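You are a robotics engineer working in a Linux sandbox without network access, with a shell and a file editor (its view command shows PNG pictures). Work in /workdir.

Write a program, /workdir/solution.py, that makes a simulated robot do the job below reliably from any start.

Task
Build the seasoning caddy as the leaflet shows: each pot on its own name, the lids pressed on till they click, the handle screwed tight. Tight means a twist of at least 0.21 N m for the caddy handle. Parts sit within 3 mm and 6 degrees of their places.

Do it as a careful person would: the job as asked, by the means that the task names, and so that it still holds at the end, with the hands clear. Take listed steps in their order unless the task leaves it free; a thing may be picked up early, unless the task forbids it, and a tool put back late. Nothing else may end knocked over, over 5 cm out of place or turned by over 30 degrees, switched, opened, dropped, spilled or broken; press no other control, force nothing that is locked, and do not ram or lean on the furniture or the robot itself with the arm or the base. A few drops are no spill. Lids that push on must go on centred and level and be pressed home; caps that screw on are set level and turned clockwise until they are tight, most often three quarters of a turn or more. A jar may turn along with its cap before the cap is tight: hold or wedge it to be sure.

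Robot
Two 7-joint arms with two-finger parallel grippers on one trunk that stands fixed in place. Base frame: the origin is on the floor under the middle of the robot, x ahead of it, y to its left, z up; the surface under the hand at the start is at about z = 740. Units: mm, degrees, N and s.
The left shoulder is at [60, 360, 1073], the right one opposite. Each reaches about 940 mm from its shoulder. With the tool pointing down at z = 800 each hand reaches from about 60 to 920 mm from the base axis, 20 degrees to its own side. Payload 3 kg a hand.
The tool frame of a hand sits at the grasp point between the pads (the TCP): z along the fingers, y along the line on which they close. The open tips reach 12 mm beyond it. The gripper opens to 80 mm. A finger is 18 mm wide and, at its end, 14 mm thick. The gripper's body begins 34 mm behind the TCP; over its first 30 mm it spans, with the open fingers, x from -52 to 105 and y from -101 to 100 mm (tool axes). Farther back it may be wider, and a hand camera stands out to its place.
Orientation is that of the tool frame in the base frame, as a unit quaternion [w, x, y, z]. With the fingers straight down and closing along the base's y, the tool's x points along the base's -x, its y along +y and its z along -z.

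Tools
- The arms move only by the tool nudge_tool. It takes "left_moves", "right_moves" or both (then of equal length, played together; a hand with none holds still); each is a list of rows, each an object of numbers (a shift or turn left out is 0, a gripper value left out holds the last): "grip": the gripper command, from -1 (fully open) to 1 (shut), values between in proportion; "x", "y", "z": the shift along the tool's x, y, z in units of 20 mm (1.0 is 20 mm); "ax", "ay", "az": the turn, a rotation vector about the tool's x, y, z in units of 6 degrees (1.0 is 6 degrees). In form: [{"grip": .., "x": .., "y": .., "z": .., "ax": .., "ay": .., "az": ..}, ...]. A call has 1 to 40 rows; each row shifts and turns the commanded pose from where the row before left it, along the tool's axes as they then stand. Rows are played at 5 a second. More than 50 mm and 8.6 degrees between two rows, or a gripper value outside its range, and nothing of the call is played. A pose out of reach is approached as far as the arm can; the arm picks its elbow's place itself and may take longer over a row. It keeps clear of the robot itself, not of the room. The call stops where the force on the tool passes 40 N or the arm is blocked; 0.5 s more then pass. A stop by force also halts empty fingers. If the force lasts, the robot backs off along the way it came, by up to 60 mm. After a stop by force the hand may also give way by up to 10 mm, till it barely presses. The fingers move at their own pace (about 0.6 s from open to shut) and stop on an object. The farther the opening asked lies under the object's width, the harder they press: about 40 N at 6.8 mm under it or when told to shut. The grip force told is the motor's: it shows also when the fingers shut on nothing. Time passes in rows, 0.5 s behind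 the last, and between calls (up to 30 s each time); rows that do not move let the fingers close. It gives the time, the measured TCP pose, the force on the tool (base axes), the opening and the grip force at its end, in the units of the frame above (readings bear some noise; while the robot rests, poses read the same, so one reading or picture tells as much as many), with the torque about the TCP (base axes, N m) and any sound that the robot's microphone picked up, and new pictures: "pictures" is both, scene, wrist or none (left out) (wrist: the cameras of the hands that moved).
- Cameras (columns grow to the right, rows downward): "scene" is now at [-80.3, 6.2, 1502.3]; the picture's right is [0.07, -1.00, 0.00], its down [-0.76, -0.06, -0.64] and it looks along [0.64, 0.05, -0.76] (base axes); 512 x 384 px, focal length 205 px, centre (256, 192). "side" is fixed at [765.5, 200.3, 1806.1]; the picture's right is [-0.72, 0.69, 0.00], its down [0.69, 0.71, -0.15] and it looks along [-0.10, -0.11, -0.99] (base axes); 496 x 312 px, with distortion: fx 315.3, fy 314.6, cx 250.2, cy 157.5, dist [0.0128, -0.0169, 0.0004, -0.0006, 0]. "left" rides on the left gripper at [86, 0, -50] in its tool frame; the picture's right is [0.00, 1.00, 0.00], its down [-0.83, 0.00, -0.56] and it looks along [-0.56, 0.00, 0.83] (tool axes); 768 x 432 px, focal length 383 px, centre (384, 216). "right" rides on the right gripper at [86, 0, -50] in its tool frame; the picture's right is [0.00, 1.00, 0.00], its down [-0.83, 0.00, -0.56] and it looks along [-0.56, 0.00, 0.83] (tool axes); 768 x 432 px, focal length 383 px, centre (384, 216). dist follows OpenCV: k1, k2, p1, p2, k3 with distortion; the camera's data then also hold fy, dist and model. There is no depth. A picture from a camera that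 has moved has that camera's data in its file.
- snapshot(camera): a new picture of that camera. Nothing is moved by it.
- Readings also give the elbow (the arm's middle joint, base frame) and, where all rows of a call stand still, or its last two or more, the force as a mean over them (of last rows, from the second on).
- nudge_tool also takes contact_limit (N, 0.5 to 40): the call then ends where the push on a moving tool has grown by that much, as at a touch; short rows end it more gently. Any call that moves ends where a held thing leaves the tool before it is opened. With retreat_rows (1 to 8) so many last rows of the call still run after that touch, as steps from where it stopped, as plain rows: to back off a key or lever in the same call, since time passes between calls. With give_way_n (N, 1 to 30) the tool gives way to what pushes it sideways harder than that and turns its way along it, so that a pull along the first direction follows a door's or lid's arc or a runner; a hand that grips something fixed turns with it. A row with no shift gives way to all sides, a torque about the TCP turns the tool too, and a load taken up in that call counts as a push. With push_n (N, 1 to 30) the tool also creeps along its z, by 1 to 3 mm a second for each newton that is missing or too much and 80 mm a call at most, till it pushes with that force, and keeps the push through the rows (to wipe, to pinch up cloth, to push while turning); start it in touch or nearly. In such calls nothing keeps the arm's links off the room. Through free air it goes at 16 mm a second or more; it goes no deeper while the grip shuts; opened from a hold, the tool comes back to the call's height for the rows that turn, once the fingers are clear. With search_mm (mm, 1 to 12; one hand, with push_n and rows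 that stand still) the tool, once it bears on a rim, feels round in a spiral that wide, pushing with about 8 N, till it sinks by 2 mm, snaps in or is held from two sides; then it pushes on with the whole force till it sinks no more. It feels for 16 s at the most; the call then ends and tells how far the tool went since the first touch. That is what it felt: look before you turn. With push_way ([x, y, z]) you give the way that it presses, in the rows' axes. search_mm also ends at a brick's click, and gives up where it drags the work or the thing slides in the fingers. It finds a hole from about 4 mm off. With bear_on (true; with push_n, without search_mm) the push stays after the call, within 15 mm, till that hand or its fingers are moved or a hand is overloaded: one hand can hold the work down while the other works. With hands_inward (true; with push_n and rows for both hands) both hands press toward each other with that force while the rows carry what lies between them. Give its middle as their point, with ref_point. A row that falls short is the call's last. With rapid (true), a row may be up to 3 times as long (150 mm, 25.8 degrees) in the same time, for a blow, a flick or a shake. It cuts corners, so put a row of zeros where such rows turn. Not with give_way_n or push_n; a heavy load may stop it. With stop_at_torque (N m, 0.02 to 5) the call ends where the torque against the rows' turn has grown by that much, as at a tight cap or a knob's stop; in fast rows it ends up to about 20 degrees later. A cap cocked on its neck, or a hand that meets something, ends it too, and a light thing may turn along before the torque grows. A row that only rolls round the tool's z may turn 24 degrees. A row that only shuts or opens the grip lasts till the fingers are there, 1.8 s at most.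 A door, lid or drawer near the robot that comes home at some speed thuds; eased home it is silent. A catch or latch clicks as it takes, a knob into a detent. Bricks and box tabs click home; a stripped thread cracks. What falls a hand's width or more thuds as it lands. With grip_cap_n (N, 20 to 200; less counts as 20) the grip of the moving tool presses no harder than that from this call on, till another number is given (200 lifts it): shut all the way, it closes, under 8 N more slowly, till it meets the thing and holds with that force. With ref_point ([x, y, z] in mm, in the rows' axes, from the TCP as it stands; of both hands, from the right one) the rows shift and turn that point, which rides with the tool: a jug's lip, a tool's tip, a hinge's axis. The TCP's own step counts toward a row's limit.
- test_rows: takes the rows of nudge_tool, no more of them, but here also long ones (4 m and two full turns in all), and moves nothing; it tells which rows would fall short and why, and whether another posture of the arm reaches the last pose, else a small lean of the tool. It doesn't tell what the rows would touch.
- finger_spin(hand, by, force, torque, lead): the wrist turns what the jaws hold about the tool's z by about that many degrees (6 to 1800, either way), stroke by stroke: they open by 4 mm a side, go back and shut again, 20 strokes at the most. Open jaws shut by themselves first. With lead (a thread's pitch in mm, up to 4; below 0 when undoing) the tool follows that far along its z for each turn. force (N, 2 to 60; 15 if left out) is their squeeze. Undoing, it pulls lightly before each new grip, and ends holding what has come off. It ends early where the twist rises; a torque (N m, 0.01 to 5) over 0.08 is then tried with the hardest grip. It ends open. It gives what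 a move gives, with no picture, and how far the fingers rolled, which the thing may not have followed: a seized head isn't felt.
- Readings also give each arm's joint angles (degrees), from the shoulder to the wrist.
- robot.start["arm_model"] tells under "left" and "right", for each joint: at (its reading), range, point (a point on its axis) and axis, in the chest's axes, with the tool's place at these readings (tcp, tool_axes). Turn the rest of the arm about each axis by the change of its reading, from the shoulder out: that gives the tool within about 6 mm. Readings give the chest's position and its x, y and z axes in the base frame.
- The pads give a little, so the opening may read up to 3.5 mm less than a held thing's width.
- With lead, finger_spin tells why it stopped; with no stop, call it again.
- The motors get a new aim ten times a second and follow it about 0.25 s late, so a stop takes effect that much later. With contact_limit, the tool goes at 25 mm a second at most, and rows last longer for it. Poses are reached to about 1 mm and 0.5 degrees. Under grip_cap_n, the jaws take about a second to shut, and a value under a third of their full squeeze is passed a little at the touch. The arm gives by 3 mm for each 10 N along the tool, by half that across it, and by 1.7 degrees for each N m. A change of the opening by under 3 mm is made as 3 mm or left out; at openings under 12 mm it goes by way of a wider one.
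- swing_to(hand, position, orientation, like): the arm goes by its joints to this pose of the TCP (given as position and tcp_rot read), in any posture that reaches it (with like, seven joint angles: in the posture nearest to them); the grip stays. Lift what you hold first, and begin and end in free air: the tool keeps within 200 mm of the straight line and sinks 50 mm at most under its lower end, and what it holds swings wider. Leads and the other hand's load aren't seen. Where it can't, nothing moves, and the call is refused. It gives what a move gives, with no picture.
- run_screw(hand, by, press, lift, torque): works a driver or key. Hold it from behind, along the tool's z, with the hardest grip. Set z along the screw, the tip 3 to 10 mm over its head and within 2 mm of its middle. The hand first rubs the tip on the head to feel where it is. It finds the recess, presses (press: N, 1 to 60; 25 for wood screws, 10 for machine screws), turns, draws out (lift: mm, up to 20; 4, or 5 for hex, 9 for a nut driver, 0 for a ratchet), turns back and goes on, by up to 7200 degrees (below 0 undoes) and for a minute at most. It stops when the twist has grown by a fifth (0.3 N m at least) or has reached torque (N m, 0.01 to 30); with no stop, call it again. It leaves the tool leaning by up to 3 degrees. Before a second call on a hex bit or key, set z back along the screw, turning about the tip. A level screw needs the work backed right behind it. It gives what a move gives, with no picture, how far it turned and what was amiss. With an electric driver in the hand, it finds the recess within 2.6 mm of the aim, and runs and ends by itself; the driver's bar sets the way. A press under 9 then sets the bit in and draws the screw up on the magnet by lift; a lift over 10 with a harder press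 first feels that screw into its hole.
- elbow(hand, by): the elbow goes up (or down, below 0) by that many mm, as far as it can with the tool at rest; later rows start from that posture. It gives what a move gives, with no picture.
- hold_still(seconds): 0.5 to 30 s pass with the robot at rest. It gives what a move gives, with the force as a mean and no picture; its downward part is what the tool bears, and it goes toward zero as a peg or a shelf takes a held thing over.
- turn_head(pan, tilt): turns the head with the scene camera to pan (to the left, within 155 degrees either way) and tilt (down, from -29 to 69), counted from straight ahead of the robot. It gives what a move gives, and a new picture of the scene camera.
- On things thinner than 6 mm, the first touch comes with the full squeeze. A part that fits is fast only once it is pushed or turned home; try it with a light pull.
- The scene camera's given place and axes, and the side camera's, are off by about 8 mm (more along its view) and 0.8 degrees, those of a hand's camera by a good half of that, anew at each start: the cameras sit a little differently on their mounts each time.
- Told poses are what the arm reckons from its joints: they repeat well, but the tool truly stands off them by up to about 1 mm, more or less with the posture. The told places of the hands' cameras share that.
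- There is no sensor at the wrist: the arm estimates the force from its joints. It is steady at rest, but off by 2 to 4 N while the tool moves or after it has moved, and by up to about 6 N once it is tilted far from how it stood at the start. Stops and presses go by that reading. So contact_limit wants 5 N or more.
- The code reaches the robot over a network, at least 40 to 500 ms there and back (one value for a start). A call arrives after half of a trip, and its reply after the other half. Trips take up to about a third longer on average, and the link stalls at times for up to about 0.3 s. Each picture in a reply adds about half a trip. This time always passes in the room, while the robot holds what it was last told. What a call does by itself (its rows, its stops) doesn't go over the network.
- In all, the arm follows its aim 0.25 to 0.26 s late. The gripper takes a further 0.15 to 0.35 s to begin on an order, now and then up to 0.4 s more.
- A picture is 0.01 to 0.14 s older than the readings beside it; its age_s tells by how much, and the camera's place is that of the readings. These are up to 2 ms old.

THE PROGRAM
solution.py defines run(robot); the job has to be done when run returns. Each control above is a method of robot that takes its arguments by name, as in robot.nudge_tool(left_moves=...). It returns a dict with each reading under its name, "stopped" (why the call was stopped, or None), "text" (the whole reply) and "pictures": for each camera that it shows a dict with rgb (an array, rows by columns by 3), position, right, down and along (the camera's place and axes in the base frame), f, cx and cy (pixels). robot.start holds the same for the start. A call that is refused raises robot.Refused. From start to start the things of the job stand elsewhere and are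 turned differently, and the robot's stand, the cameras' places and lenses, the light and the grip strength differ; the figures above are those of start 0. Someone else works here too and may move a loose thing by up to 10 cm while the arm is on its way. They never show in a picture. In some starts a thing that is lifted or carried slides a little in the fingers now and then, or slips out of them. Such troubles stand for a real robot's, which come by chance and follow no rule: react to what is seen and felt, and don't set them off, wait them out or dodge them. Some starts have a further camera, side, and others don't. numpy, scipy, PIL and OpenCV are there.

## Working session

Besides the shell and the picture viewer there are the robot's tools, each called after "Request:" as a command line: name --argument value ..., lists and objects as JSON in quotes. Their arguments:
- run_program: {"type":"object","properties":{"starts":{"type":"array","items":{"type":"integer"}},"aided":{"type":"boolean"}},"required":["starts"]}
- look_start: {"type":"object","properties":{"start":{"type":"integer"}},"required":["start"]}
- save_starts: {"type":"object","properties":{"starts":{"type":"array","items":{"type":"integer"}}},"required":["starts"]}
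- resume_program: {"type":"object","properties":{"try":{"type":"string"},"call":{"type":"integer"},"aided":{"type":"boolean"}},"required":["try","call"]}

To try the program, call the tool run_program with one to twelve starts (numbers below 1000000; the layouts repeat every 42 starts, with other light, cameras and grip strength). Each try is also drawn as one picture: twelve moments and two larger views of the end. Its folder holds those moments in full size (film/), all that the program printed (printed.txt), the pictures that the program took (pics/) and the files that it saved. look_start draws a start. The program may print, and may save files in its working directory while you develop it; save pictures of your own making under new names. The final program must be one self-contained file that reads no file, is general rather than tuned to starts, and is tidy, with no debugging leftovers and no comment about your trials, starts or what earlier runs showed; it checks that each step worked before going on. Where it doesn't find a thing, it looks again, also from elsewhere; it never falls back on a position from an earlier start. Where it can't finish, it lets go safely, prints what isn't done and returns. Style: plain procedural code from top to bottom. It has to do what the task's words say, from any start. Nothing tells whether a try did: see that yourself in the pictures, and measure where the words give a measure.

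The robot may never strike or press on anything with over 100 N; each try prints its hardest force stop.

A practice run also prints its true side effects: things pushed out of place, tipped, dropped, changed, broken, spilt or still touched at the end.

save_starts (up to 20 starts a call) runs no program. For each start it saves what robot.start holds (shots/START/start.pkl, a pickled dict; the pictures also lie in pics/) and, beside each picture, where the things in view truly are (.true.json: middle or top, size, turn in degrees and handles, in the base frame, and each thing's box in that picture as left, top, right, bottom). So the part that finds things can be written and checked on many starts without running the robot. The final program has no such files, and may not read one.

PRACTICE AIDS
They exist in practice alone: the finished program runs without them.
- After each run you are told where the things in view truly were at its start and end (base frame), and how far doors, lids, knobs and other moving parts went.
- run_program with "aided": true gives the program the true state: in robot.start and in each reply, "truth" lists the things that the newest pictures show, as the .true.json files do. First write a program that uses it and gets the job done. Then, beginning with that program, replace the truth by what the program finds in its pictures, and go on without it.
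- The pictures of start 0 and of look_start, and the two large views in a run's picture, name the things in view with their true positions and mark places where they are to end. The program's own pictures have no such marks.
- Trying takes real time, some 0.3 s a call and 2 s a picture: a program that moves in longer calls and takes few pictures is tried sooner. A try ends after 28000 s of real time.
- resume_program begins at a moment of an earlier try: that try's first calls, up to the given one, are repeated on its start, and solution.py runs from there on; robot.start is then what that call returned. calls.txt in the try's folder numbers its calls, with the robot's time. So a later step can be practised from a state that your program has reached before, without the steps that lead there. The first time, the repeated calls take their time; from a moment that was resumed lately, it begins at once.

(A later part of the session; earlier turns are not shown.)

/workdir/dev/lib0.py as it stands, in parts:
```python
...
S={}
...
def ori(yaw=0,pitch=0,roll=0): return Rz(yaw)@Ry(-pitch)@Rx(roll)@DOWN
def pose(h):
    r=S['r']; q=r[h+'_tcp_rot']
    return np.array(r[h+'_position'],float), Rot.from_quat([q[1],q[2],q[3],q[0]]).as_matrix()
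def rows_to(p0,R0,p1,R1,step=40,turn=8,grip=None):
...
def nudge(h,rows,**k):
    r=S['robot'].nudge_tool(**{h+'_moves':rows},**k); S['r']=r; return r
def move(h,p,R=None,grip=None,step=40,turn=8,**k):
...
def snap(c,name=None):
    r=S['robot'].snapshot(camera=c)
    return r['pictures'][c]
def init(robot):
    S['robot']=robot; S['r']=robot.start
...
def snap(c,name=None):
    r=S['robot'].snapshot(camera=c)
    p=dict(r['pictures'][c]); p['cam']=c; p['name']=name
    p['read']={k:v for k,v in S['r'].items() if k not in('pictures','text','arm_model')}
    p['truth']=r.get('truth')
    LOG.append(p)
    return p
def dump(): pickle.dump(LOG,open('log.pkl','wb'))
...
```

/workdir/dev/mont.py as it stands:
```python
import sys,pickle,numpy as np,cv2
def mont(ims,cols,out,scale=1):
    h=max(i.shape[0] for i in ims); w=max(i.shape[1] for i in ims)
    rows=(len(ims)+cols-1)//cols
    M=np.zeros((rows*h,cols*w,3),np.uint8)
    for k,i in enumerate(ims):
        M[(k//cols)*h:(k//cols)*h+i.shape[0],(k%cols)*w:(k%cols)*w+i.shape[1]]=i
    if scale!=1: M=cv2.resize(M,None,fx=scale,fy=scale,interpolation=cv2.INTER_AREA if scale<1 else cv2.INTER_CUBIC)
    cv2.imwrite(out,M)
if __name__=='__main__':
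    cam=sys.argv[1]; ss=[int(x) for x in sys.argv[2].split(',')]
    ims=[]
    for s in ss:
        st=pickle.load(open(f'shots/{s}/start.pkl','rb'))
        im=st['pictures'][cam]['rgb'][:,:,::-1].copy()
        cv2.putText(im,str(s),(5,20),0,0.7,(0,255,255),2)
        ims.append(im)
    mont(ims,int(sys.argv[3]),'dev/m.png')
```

View /workdir/dev/m.png

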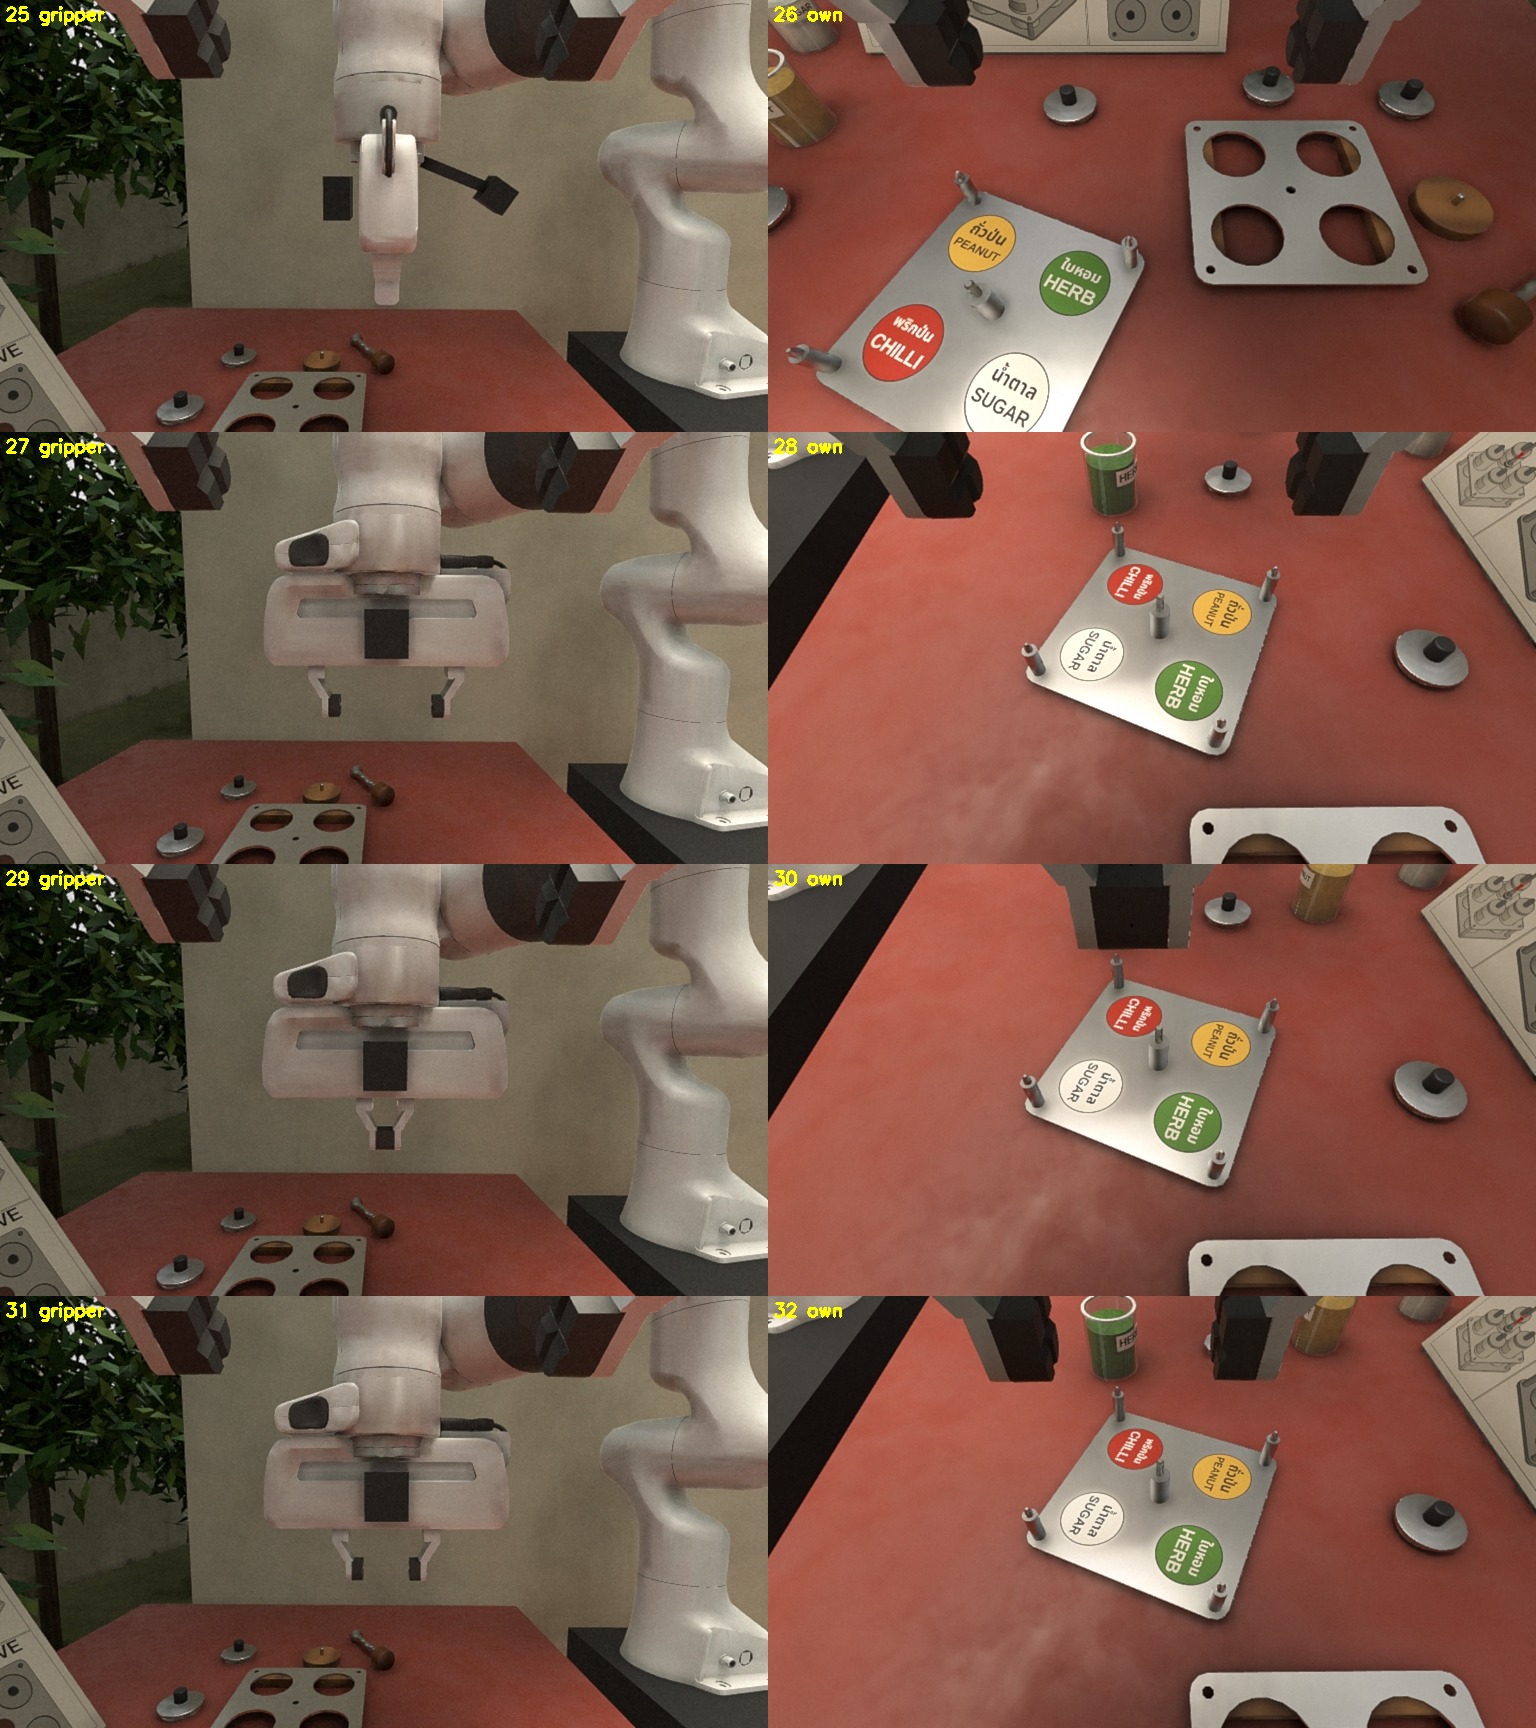

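```bash
cd /workdir; cat > dev/v0.py <<'E'
import numpy as np, cv2, pickle
from scipy.spatial.transform import Rotation as Rot
from scipy.optimize import least_squares
from scipy import ndimage as ndi
def Rz(a): return Rot.from_euler('z',a,degrees=True).as_matrix()
def mk(p,cal=np.zeros(6)):
    R=np.c_[p['right'],p['down'],p['along']]; U,_,V=np.linalg.svd(R); R=U@V
    return dict(pos=p['position']+R@cal[:3],R=R@Rot.from_rotvec(cal[3:],degrees=True).as_matrix(),f=p['f'],c=np.array([p['cx']-.5,p['cy']-.5]),img=p['rgb'])
def proj(c,P):
    q=(P-c['pos'])@c['R']; return c['f']*q[...,:2]/q[...,2:]+c['c']
def rect(c,o,ex,ey,half,res):
    g=np.arange(-half,half+1e-6,res); X,Y=np.meshgrid(g,-g)
    uv=proj(c,o+X[...,None]*ex+Y[...,None]*ey).astype(np.float32)
    return cv2.remap(c['img'],uv[...,0],uv[...,1],cv2.INTER_CUBIC)
def circ(r,n=48,c=(0,0,0)):
    a=np.arange(n)*2*np.pi/n; N=np.c_[np.cos(a),np.sin(a),0*a]; return np.array(c)+r*N,N
def edges(c,P,N,w=6,feat=None):
    uv=proj(c,P); T=np.cross([0,0,1.],N) if N.shape[1]==3 else None
    t=proj(c,P+.1*T)-uv; t/=np.linalg.norm(t,axis=1)[:,None]; n=np.c_[t[:,1],-t[:,0]]
    s=np.arange(-w,w+.01,.5); pts=(uv[:,None]+s[None,:,None]*n[:,None]).astype(np.float32)
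    im=c['img'].astype(np.float32) if feat is None else feat
    pr=sum(cv2.remap(im,pts[...,0]+k*t[:,:1].astype(np.float32),pts[...,1]+k*t[:,1:].astype(np.float32),cv2.INTER_LINEAR) for k in(-1,0,1))/3
    g=ndi.gaussian_filter1d(pr,1.5,axis=1,order=1); g=np.linalg.norm(g,axis=2) if g.ndim==3 else abs(g)
    i=np.clip(g.argmax(1),1,len(s)-2); k=np.arange(len(i)); a,b,d=g[k,i-1],g[k,i],g[k,i+1]
    off=s[i]+.5*np.clip(.5*(a-d)/(a-2*b+d-1e-9),-1,1)
    ok=(uv[:,0]>w+2)&(uv[:,0]<766-w)&(uv[:,1]>w+2)&(uv[:,1]<430-w)&~((uv[:,1]>335)&((abs(uv[:,0]-384)>125)))
    return uv+off[:,None]*n,n,ok&(b>b.mean()*.3)
E
cat > dev/g1.py <<'E'
from v0 import *
from mont import mont
L=pickle.load(open('/workdir/runs/005_start36/log.pkl','rb'))
ims=[]
for i,o,y in [(0,[531,8,743],-114),(8,[531,8,743],-114),(9,[630,-220,757],-90),(12,[630,-220,757],-90)]:
    R=Rz(y); im=rect(mk(L[i]),np.array(o,float),R[:,0],R[:,1],100,.25)[:,:,::-1].copy()
    for k in range(0,801,40): 
        im[k,::4]=(255,255,0); im[::4,k]=(255,255,0)
    ims.append(im)
mont(ims,2,'/workdir/dev/m.png')
E
cd dev; python3 g1.py
```

```text
(no output)
```

View /workdir/dev/m.png

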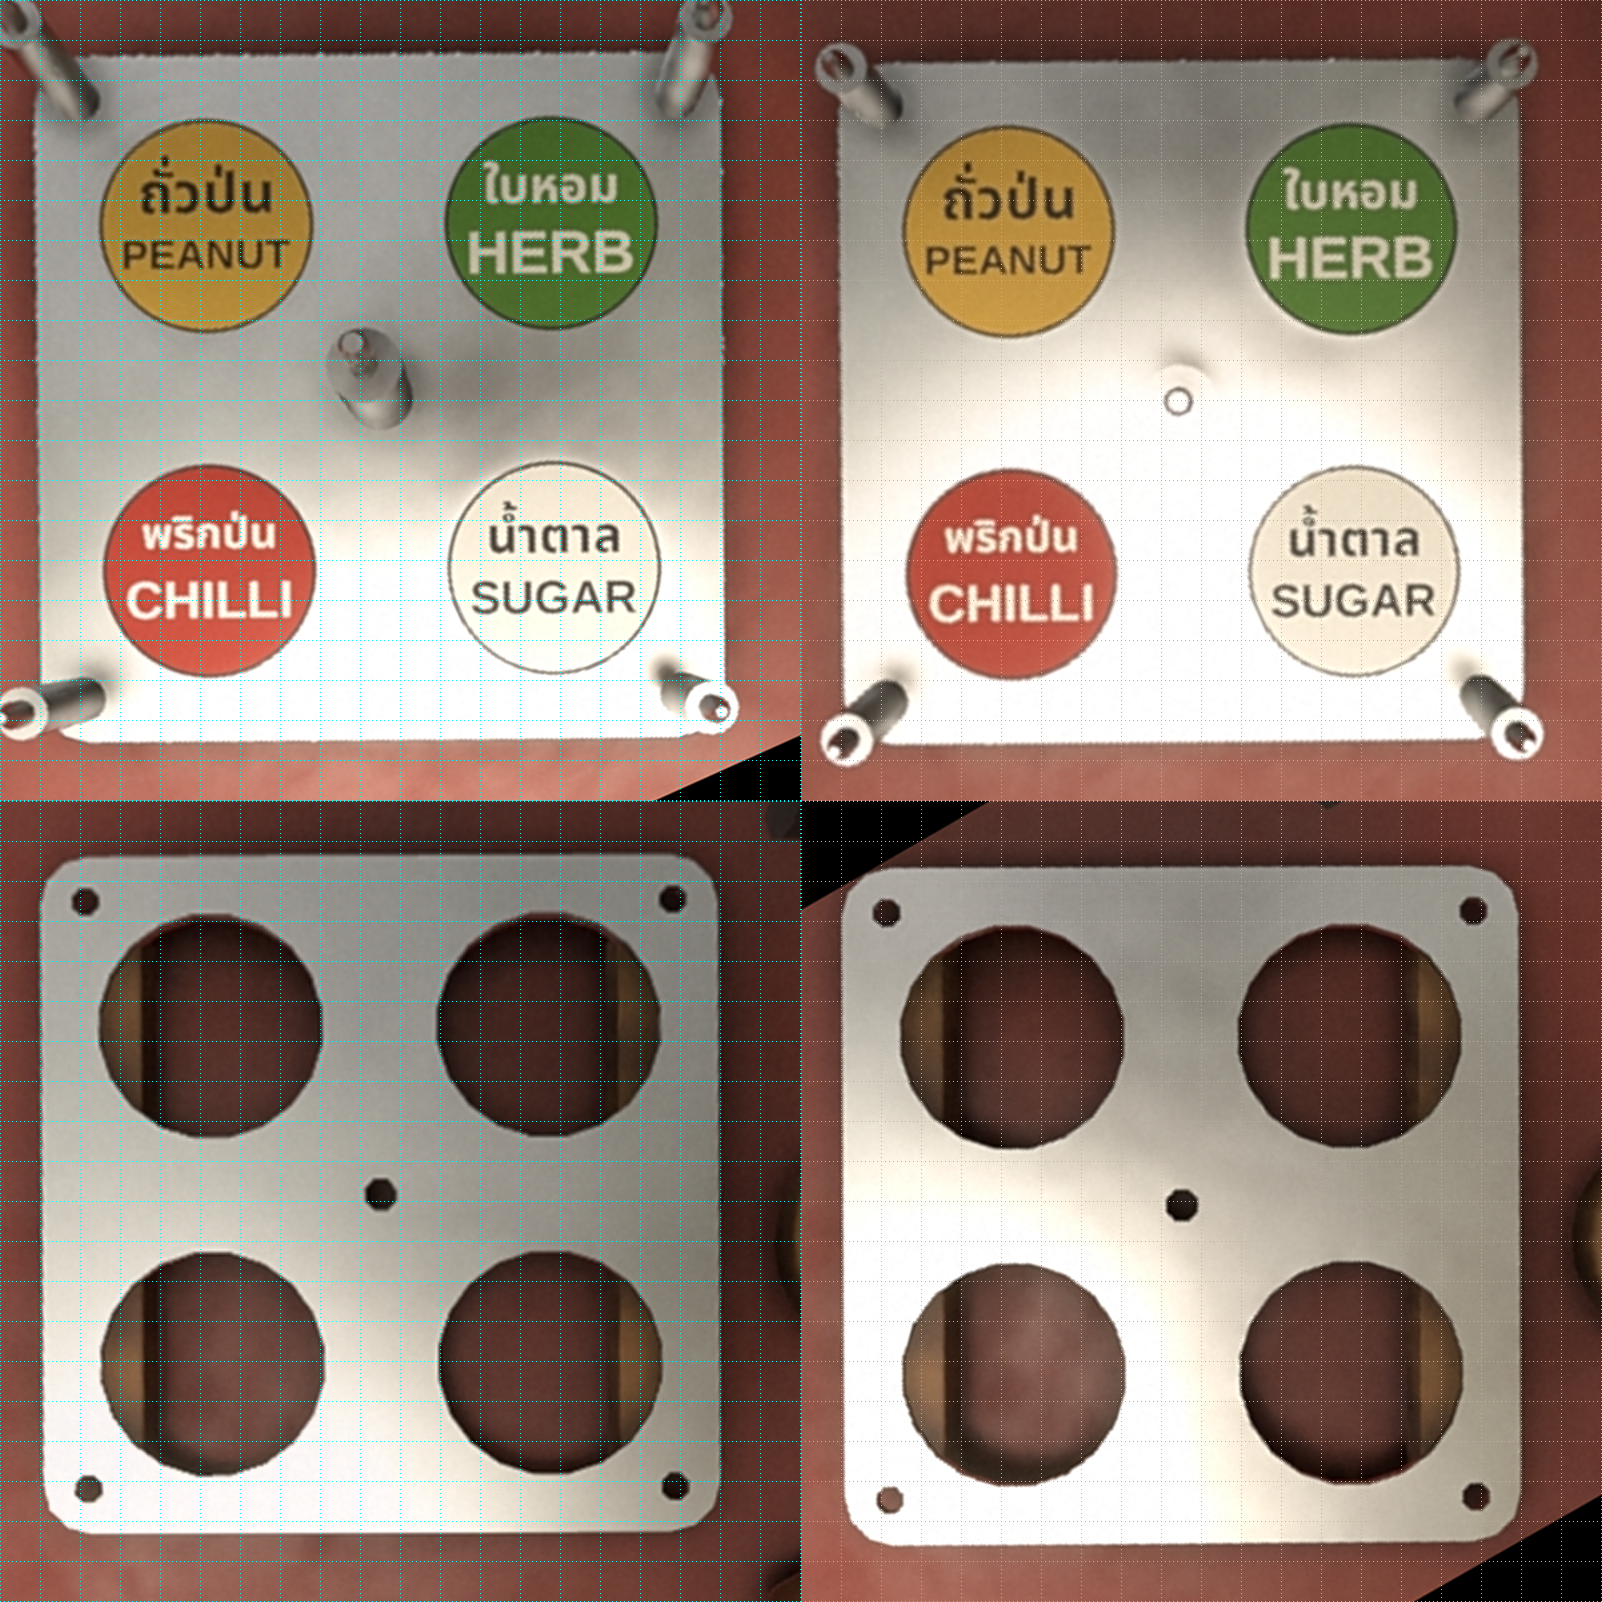

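```bash
cd /workdir/dev; cat > g2.py <<'E'
from v0 import *
np.set_printoptions(precision=2,suppress=True,linewidth=170)
L=pickle.load(open('/workdir/runs/005_start36/log.pkl','rb'))
Q=[(1,1),(-1,1),(-1,-1),(1,-1)]
def model(kind,s,r):
    P,N=zip(*[circ(r,60,(a*s,b*s,0)) for a,b in Q]); P=list(P);N=list(N)
    t=np.linspace(-60,60,30)
    for k in range(4):
        R=Rz(90*k); P.append(np.c_[84+0*t,t,0*t]@R.T); N.append(np.tile(R[:,0],(30,1)))
    return np.vstack(P),np.vstack(N)
def T(x): return Rot.from_rotvec(x[3:6],degrees=True).as_matrix(),x[:3]
res={}
for i,p in enumerate(L[:15]):
    c=mk(p); kind=p['name']
    x=np.r_[531,8,746,0,0,-114,42,26] if kind=='base' else np.r_[630,-220,757,0,0,-90,42,27.6]
    x=x.astype(float)
    for w in (10,6,3,3):
        P,N=model(kind,*x[6:]); R,t=T(x); e,n,ok=edges(c,P@R.T+t,N@R.T,w)
        def f(x):
            P,N=model(kind,*x[6:]); R,t=T(x); return ((proj(c,P@R.T+t)-e)*n).sum(1)[ok]
        o=least_squares(f,x,loss='cauchy',f_scale=.5); x=o.x
    R,t=T(x); res[i]=(R,t)
    print(i,kind,t,np.degrees(R[:2,2]),round(np.degrees(np.arctan2(R[1,0],R[0,0])),2),x[6:],np.median(abs(o.fun)).round(2))
# hand-eye
def f(z,pr=False):
    out=[]
    for i,(R,t) in res.items():
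        c0=mk(L[i]); c1=mk(L[i],z[:6]); A=c1['R']@c0['R'].T
        R1=A@R; t1=c1['pos']+A@(t-c0['pos'])
        o=z[6:10] if L[i]['name']=='base' else z[10:14]
        d=np.r_[t1-o[:3],Rot.from_matrix(R1@Rz(o[3]).T).as_rotvec(degrees=True)]
        if pr: print(i,d)
        out+=list(d*[1,1,1,3,3,5])
    return out
o=least_squares(f,np.r_[np.zeros(6),531,8,746,-114,630,-220,757,-90]); print(o.x); f(o.x,True)
np.save('cal36.npy',o.x[:6])
E
python3 g2.py
```

```text
0 base [532.57  12.22 747.24] [-0.31  0.05] -113.53 [42.27 26.26] 0.12
1 base [528.37  11.58 747.98] [-0.2  -0.05] -113.56 [42.3  26.08] 0.22
2 base [526.76   9.36 747.  ] [-0.1  -0.06] -113.5 [42.3 26.3] 0.12
3 base [527.15   5.57 747.32] [-0.15 -0.21] -113.5 [42.26 26.26] 0.08
4 base [526.67   8.84 747.54] [-0.22 -0.14] -113.48 [42.15 26.16] 0.18
5 base [531.5   11.96 747.66] [-0.41  0.01] -113.46 [41.87 25.45] 0.33
6 base [535.24  10.21 746.98] [-0.4   0.12] -113.51 [42.27 26.23] 0.12
7 base [535.75   7.69 747.5 ] [-0.11  0.16] -113.48 [42.13 26.17] 0.2
8 base [532.69  12.64 746.25] [-0.18 -0.11] -113.52 [42.3 26.3] 0.12
9 plate [ 631.31 -215.1   758.71] [-0.16 -0.06] -89.72 [41.9  27.76] 0.1
10 plate [ 626.45 -217.69  759.08] [-0.2  -0.12] -89.75 [41.91 27.77] 0.07
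11 plate [ 626.17 -221.54  758.56] [ 0.07 -0.22] -89.75 [41.91 27.76] 0.09
12 plate [ 629.02 -215.16  758.34] [-0.06 -0.23] -89.71 [41.89 27.78] 0.11
13 plate [ 634.04 -217.06  758.56] [-0.12  0.03] -89.7 [41.88 27.79] 0.1
14 plate [ 634.84 -219.48  758.74] [0.06 0.08] -89.74 [41.92 27.81] 0.09
[  -4.14   -0.72    1.11    0.19   -0.09    0.27  531.22    7.92  745.72 -113.78  630.24 -219.73  757.18  -90.  ]
0 [ 0.24 -0.2   0.07 -0.07 -0.12 -0.04]
1 [-0.08  0.11  0.53 -0.03 -0.01 -0.05]
2 [ 0.03  0.37 -0.14 -0.12 -0.12 -0.  ]
3 [-0.3   0.23  0.02  0.06 -0.26 -0.  ]
4 [-0.07  0.37  0.06 -0.05 -0.14  0.03]
5 [ 0.08 -0.45  0.16  0.11 -0.23  0.07]
6 [ 0.13 -0.11 -0.15 -0.   -0.25 -0.02]
7 [ 0.02 -0.49  0.04  0.04 -0.15  0.02]
8 [-0.06  0.17 -0.59  0.02  0.01 -0.01]
9 [-0.05  0.14  0.07  0.04  0.02  0.01]
10 [-0.17 -0.69  0.21 -0.   -0.05 -0.02]
11 [ 0.34 -0.54 -0.08  0.06 -0.04 -0.03]
12 [-0.17  0.03  0.05  0.07  0.06  0.03]
13 [-0.08  0.28 -0.06  0.09  0.03  0.02]
14 [ 0.13  0.78 -0.19  0.11 -0.02 -0.01]
```

```bash
cd /workdir/dev; cat >> g2.py <<'E'
def f2(z):
    out=[]
    for i,(R,t) in res.items():
        c0=mk(L[i]); c1=mk(L[i],z[:6]); A=c1['R']@c0['R'].T
        b=L[i]['name']=='base'
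        R1=A@R; t1=c1['pos']+A@(t-c0['pos'])*(z[14] if b else 1)
        o=z[6:10] if b else z[10:14]
        d=np.r_[t1-o[:3],Rot.from_matrix(R1@Rz(o[3]).T).as_rotvec(degrees=True)]
        out+=list(d*[1,1,1,3,3,5])
    return out
print(least_squares(f2,np.r_[o.x,1]).x*np.r_[np.ones(14),100])
E
python3 g2.py | tail -1; cat > g3.py <<'E'
from v0 import *
from mont import mont
L=pickle.load(open('/workdir/runs/005_start36/log.pkl','rb')); cal=np.load('cal36.npy')
def side(c,o,half=40,res=.125):
    d=c['pos']-o; d[2]=0; d/=np.linalg.norm(d); ex=np.cross([0,0,1],d)
    return grid(rect(c,o,ex,np.array([0,0,1.]),half,res),res)
def grid(im,res):
    im=im[:,:,::-1].copy(); im=(255*(im/255)**.7).astype(np.uint8)
    for k in range(0,len(im),int(10/res)): im[k,::6]=(255,255,0); im[::6,k]=(255,255,0)
    return im
ims=[]
B=np.array([531.2,7.9,770]); R=Rz(-113.8)
ims.append(side(mk(L[5],cal),B))
ims.append(side(mk(L[5],cal),B+R@[-73,73,0]))
ims.append(side(mk(L[5],cal),B+R@[-73,-73,0]))
ims.append(side(mk(L[24]),np.array([722,239,780.])))
ims.append(side(mk(L[15],cal),np.array([620,-355,760.])))
ims.append(side(mk(L[14],cal),np.array([620,-355,760.])))
mont(ims,3,'m1.png')
ims=[]
for i in (15,16,18,19):
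    R=Rz(23+90); ims.append(grid(rect(mk(L[i],cal),np.array([543,-374,754.]),R[:,0],R[:,1],70,.2),.2))
mont(ims,2,'m.png')
E
python3 g3.py
```

```text
[  -4.13   -0.78    2.57    0.19   -0.09    0.26  531.12    7.85  746.15 -113.78  630.35 -219.74  755.81  -90.     99.1 ]
```

View /workdir/dev/m1.png

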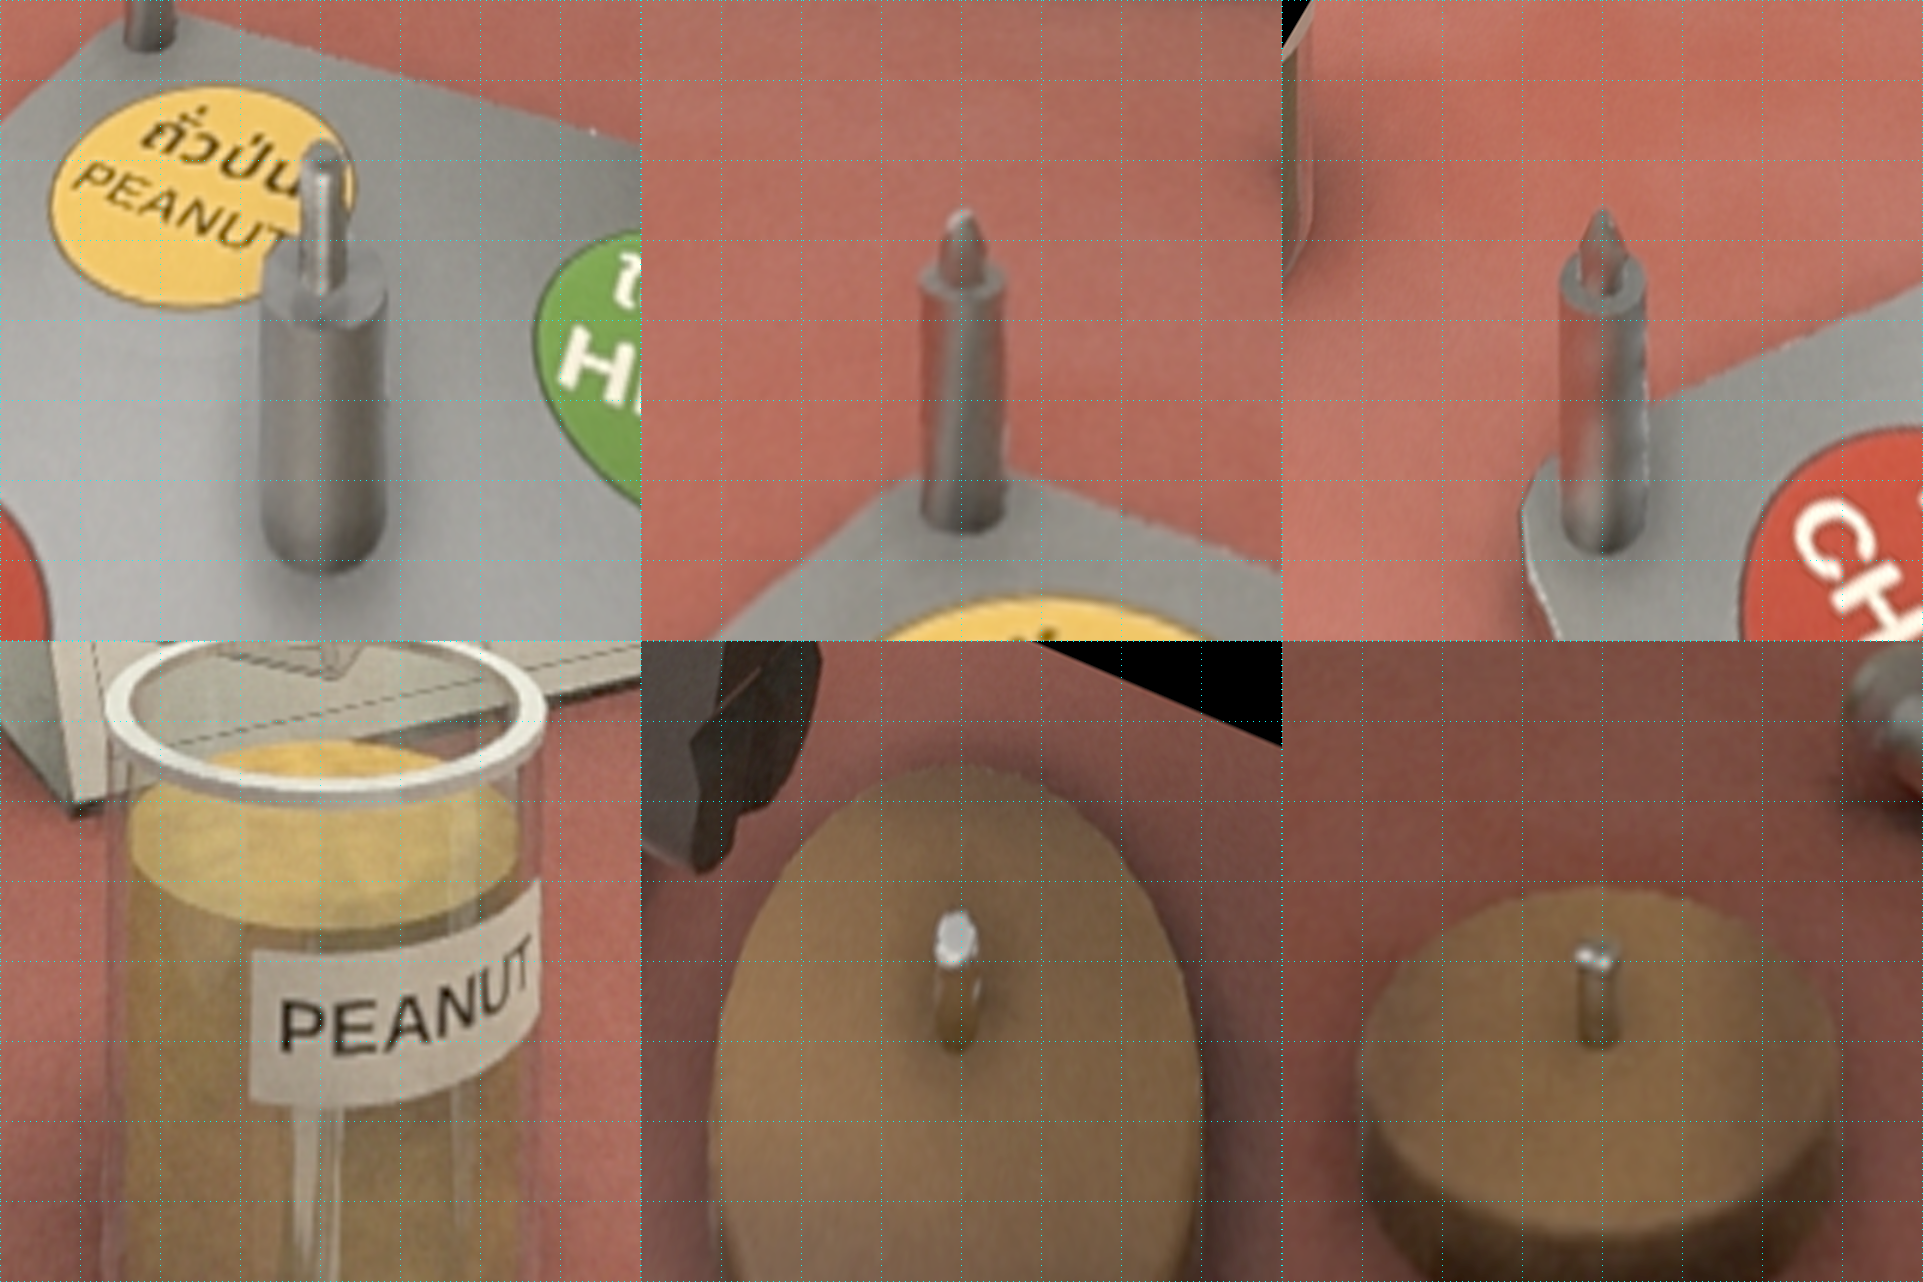

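View /workdir/dev/m.png

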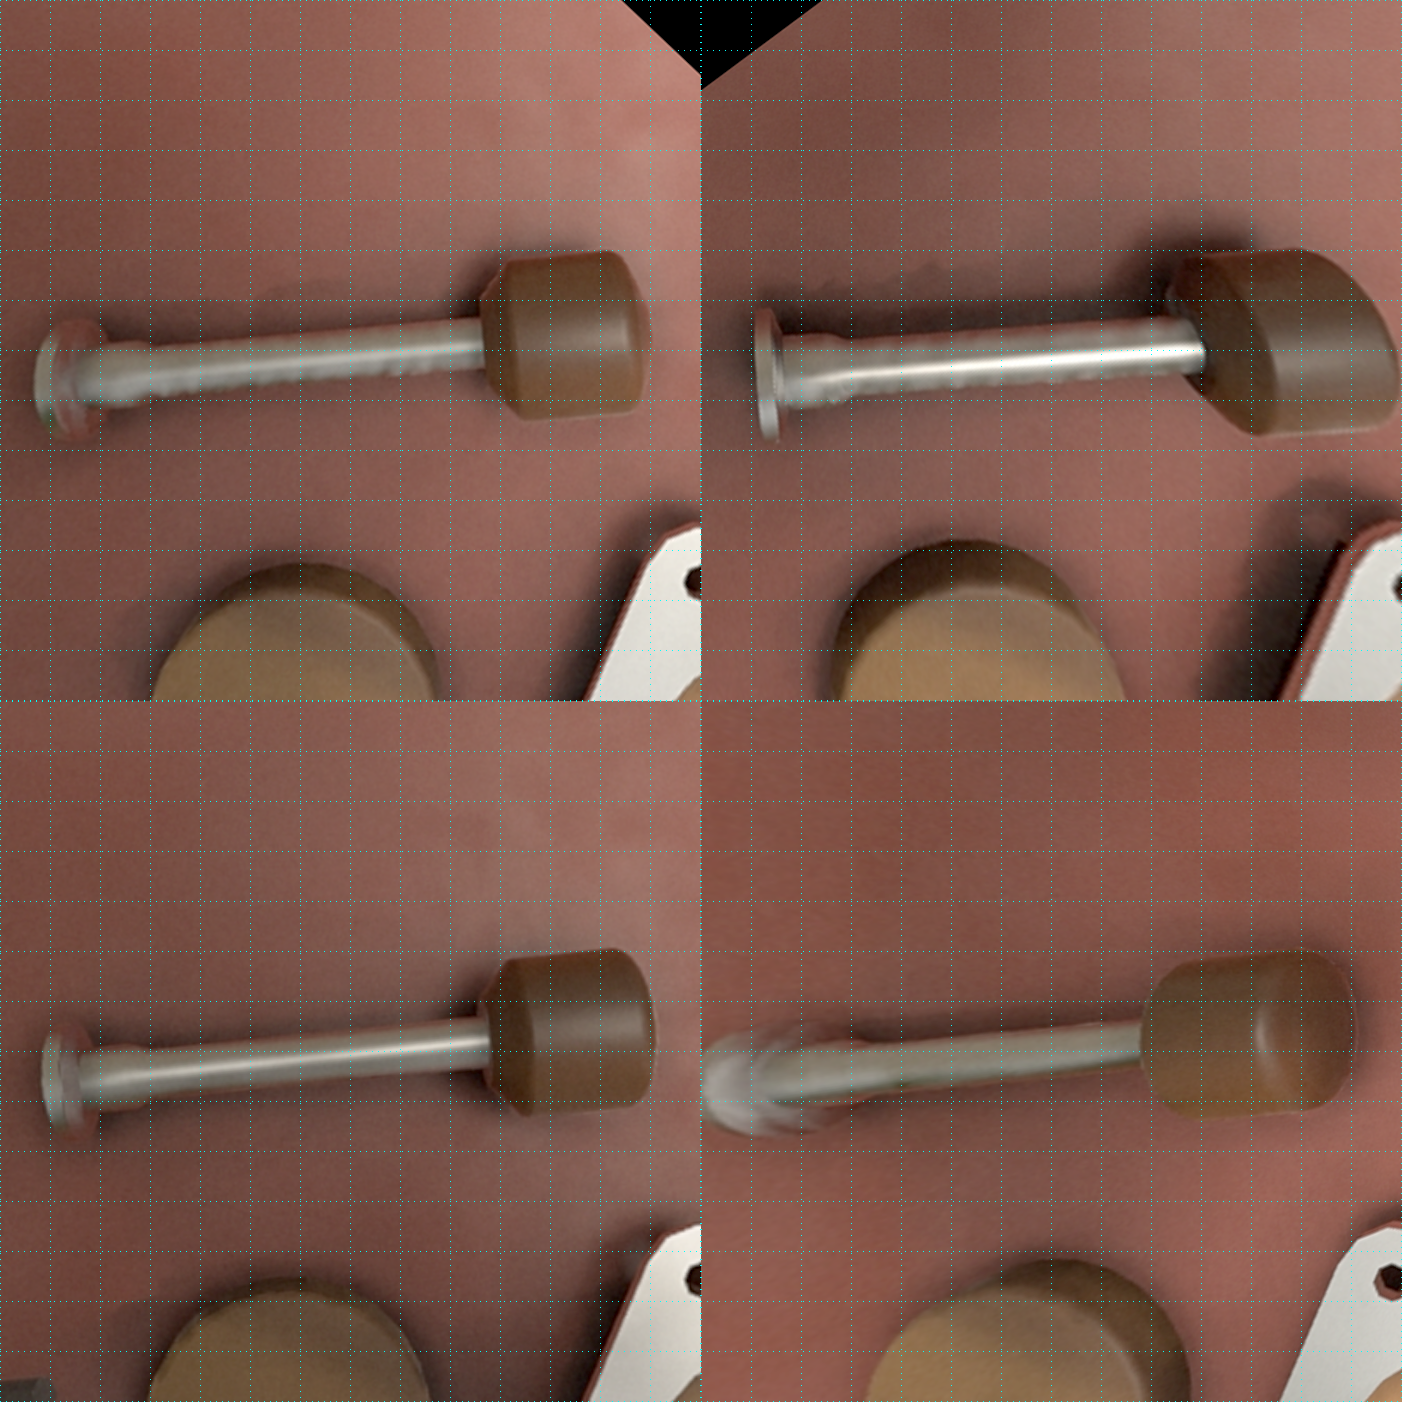

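```bash
cd /workdir; cat >> dev/lib0.py <<'E'
def rep(h,tag,r=None):
    r=r or S['r']; p,R=pose(h)
    ex=[l for l in r['text'].split('\n') if not l.startswith(('left_','right_','time_s','chest','head'))]
    print(tag,'t',r['time_s'],np.round(p,1),'F',r[h+'_contact_force'],'M',r[h+'_moment'],'gap',r[h+'_finger_gap'],r[h+'_finger_force'],r['stopped'],ex)
def go(h,p,R=None,grip=None,step=40,turn=8,**k):
    p0,R0=pose(h); R=R0 if R is None else R; p=np.array(p,float)
    rows=rows_to(p0,R0,p,R,step,turn,grip)
    while rows:
        r=nudge(h,rows[:40],**k); rows=rows[40:]
        if r['stopped']: break
    return r
def fine(h,p,R=None):
    R=pose(h)[1] if R is None else R
    for i in range(3):
        go(h,p,R)
def G(w): return float(1-w/40)
def grip(h,w,**k): return nudge(h,[{'grip':G(w)}],**k)
def tr(name):
    r=S['robot'].snapshot(camera='scene'); print('   truth',[(t['name'],t['centre'],t['yaw'],t['tilt'],t['foot_top_z']) for t in r['truth'] if name in t['name']])
E
cat dev/lib0.py > solution.py; cat >> solution.py <<'E'
def run(robot):
    init(robot)
    move('left',[450,450,1050],ori())
    h='right'
    T=np.array([630.2,-219.8,800]); R=ori(45)
    for i in range(5):
        move(h,T,R)
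    S['r']=robot.hold_still(seconds=1); rep(h,'still')
    for i in range(4):
        nudge(h,[{'y':.015}]); rep(h,'0.3 step')
    for i in range(3):
        nudge(h,[{}]); rep(h,'zero')
    fine(h,T,R); rep(h,'fine'); snap(h,'a')
    go(h,T+[0,0,-40],R,step=10,contact_limit=6); rep(h,'down')
    grip(h,0); rep(h,'grip'); print(S['r'].keys())
    go(h,T+[0,0,30],R,step=20); rep(h,'lift'); snap(h,'a'); tr('plate')
    S['r']=robot.hold_still(seconds=1); rep(h,'still')
    T=np.array([531.2,7.9,830]); R=ori(45-23.8)
    go(h,T,R,step=25); fine(h,T+[0,0,-25],R); rep(h,'over'); snap(h,'a'); tr('plate')
    go(h,T+[0,0,-55],R,step=3,contact_limit=6); rep(h,'down'); snap(h,'a'); tr('caddy')
    grip(h,76); rep(h,'open'); go(h,T+[0,0,60],R); snap(h,'a'); tr('caddy')
    go(h,[500,-350,1000],ori())
    h='left'
    T=np.array([483,195,860.]); R=ori(0)
    go(h,T+[0,0,50],R); fine(h,T,R); snap(h,'a')
    go(h,T+[0,0,-62],R,step=20); rep(h,'down'); grip(h,0); rep(h,'grip'); snap(h,'a')
    go(h,T+[0,0,10],R,step=20); S['r']=robot.hold_still(seconds=1); rep(h,'still'); snap(h,'a')
    W=np.array([531.2,7.9,0])+Rz(-113.8)@[42,42,0]; R=ori(-23.8+45)
    go(h,W+[0,0,870],R,step=25); fine(h,W+[0,0,845],R); rep(h,'over'); snap(h,'a'); tr('herb')
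    go(h,W+[0,0,795],R,step=3,contact_limit=6); rep(h,'down'); snap(h,'a'); tr('herb')
    grip(h,64); go(h,W+[0,0,900],R); snap(h,'a'); tr('herb')
    T=np.array([615,226,820.]); R=ori(0)
    go(h,T+[0,0,80],R); fine(h,T,R); snap(h,'a'); grip(h,36)
    go(h,T+[0,0,-55],R,step=20); rep(h,'down'); grip(h,0); rep(h,'grip'); snap(h,'a')
    go(h,T+[0,0,60],R,step=20); snap(h,'a')
    go(h,W+[0,0,870],R,step=25); fine(h,W+[0,0,850],R); rep(h,'over'); snap(h,'a'); tr('lid')
    go(h,W+[0,0,820],R,step=3,contact_limit=6); rep(h,'down'); snap(h,'a'); tr('lid')
    for f in (10,15,20,25,30):
        nudge(h,[{}]*8,push_n=f); rep(h,f'push {f}')
    snap(h,'a'); tr('lid')
    grip(h,36); go(h,W+[0,0,900],R); snap(h,'a'); tr('lid')
    dump()
E
```

```text
(no output)
```

Request:
run_program --starts '[36]' --aided true

```text
start 36: the program ran to its end; ended at 103 s after 93 calls; force stops 0; side effects: none; picture: runs/006_start36/film.png
truly, at the start (base frame, mm): caddy base middle [531.0, 8.0, 766.0], turned -114.0 degrees; caddy well plate middle [630.0, -220.0, 755.0], turned -90.0 degrees; chilli seasoning pot middle [655.0, 378.0, 775.0], turned -68.0 degrees; sugar seasoning pot middle [874.0, 308.0, 775.0], turned -37.0 degrees; peanut seasoning pot middle [722.0, 239.0, 775.0], turned -94.0 degrees; herb seasoning pot middle [483.0, 195.0, 775.0], turned 58.0 degrees; seasoning pot lid middle [748.0, -21.0, 754.0], turned 124.0 degrees; seasoning pot lid middle [615.0, 226.0, 754.0], turned 59.0 degrees; seasoning pot lid middle [757.0, -368.0, 754.0], turned 162.0 degrees; seasoning pot lid middle [777.0, -229.0, 754.0], turned 40.0 degrees; caddy handle middle [543.0, -374.0, 754.0], turned 23.0 degrees; wooden plate rest middle [630.0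, -220.0, 747.0], turned -90.0 degrees; wooden peg stand middle [620.0, -355.0, 751.0], turned -90.0 degrees
truly, at the end (base frame, mm): caddy base middle [531.0, 8.0, 766.0], turned -114.0 degrees; caddy well plate middle [544.0, -78.0, 780.0], turned -83.0 degrees; chilli seasoning pot middle [655.0, 378.0, 775.0], turned -68.0 degrees; sugar seasoning pot middle [874.0, 308.0, 775.0], turned -37.0 degrees; peanut seasoning pot middle [722.0, 239.0, 775.0], turned -94.0 degrees; herb seasoning pot middle [592.0, -15.0, 786.0], turned 108.0 degrees; seasoning pot lid middle [748.0, -21.0, 754.0], turned 124.0 degrees; seasoning pot lid middle [533.0, -14.0, 783.0], turned 83.0 degrees; seasoning pot lid middle [757.0, -368.0, 754.0], turned 162.0 degrees; seasoning pot lid middle [777.0, -229.0, 754.0], turned 40.0 degrees; caddy handle middle [543.0, -374.0, 754.0], turned 23.0 degrees; wooden plate rest middle [630.0, -220.0, 747.0], turned -90.0 degrees; wooden peg stand middle [620.0, -355.0, 751.0], turned -90.0 degrees; caddy leaflet middle [941.0, 19.0, 873.0], turned -90.0 degrees
 truth [('seasoning pot lid', [748.0, -21.0, 754.0], 124.0, 0, [740.0, 768.0]), ('seasoning pot lid', [553.0, -48.0, 839.0], 60.0, 0, [825.0, 854.0]), ('seasoning pot lid', [757.0, -368.0, 754.0], 162.0, 0, [740.0, 768.0]), ('seasoning pot lid', [777.0, -229.0, 754.0], 40.0, 0, [740.0, 768.0])]
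down t 86.7 [551.8 -47.4 834.3] F [0.0, -1.1, 0.1] M [-0.08, 0.22, -0.11] gap 14.9 30.9 stopped in row 8 (left hand): the force on the tool changed by as much as was asked; the commanded pose now lies on the row's line, as far along as the tool got ["left joints allow a turn about the tool's z of: [280.0, -110.0]", "stopped in row 8 (left hand): the force on the tool changed by as much as was asked; the commanded pose now lies on the row's line, as far along as the tool got"]
   truth [('seasoning pot lid', [748.0, -21.0, 754.0], 124.0, 0, [740.0, 768.0]), ('seasoning pot lid', [552.0, -47.0, 824.0], 60.0, 1, [809.0, 839.0]), ('seasoning pot lid', [757.0, -368.0, 754.0], 162.0, 0, [740.0, 768.0]), ('seasoning pot lid', [777.0, -229.0, 754.0], 40.0, 0, [740.0, 768.0])]
push 10 t 89.5 [552.  -48.9 833.4] F [-1.5, -0.8, 9.5] M [-0.13, 0.13, -0.12] gap 14.9 31.0 None ["left joints allow a turn about the tool's z of: [280.0, -110.0]"]
push 15 t 91.8 [552.7 -49.8 832. ] F [-1.9, -1.2, 13.6] M [-0.19, 0.0, -0.11] gap 14.9 30.9 None ["left joints allow a turn about the tool's z of: [280.0, -110.0]"]
push 20 t 94.1 [553.1 -51.1 824.9] F [-3.9, -2.7, 19.8] M [-0.01, -0.05, -0.1] gap 14.9 30.9 None ["left joints allow a turn about the tool's z of: [280.0, -110.0]"]
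push 25 t 96.4 [553.4 -51.7 824.3] F [-4.1, -2.7, 24.4] M [0.01, -0.11, -0.09] gap 14.9 31.7 None ["left joints allow a turn about the tool's z of: [280.0, -110.0]"]
push 30 t 98.7 [553.6 -52.7 824.1] F [-5.9, -3.4, 30.1] M [0.09, -0.21, -0.04] gap 14.9 30.7 None ["left joints allow a turn about the tool's z of: [280.0, -110.0]"]
   truth [('seasoning pot lid', [748.0, -21.0, 754.0], 124.0, 0, [740.0, 768.0]), ('seasoning pot lid', [554.0, -53.0, 813.0], 61.0, 7, [795.0, 831.0]), ('seasoning pot lid', [757.0, -368.0, 754.0], 162.0, 0, [740.0, 768.0]), ('seasoning pot lid', [777.0, -229.0, 754.0], 40.0, 0, [740.0, 768.0])]
   truth [('seasoning pot lid', [748.0, -21.0, 754.0], 124.0, 0, [740.0, 768.0]), ('seasoning pot lid', [533.0, -14.0, 783.0], 83.0, 59, [743.0, 822.0]), ('seasoning pot lid', [757.0, -368.0, 754.0], 162.0, 0, [740.0, 768.0]), ('seasoning pot lid', [777.0, -229.0, 754.0], 40.0, 0, [740.0, 768.0])]
```

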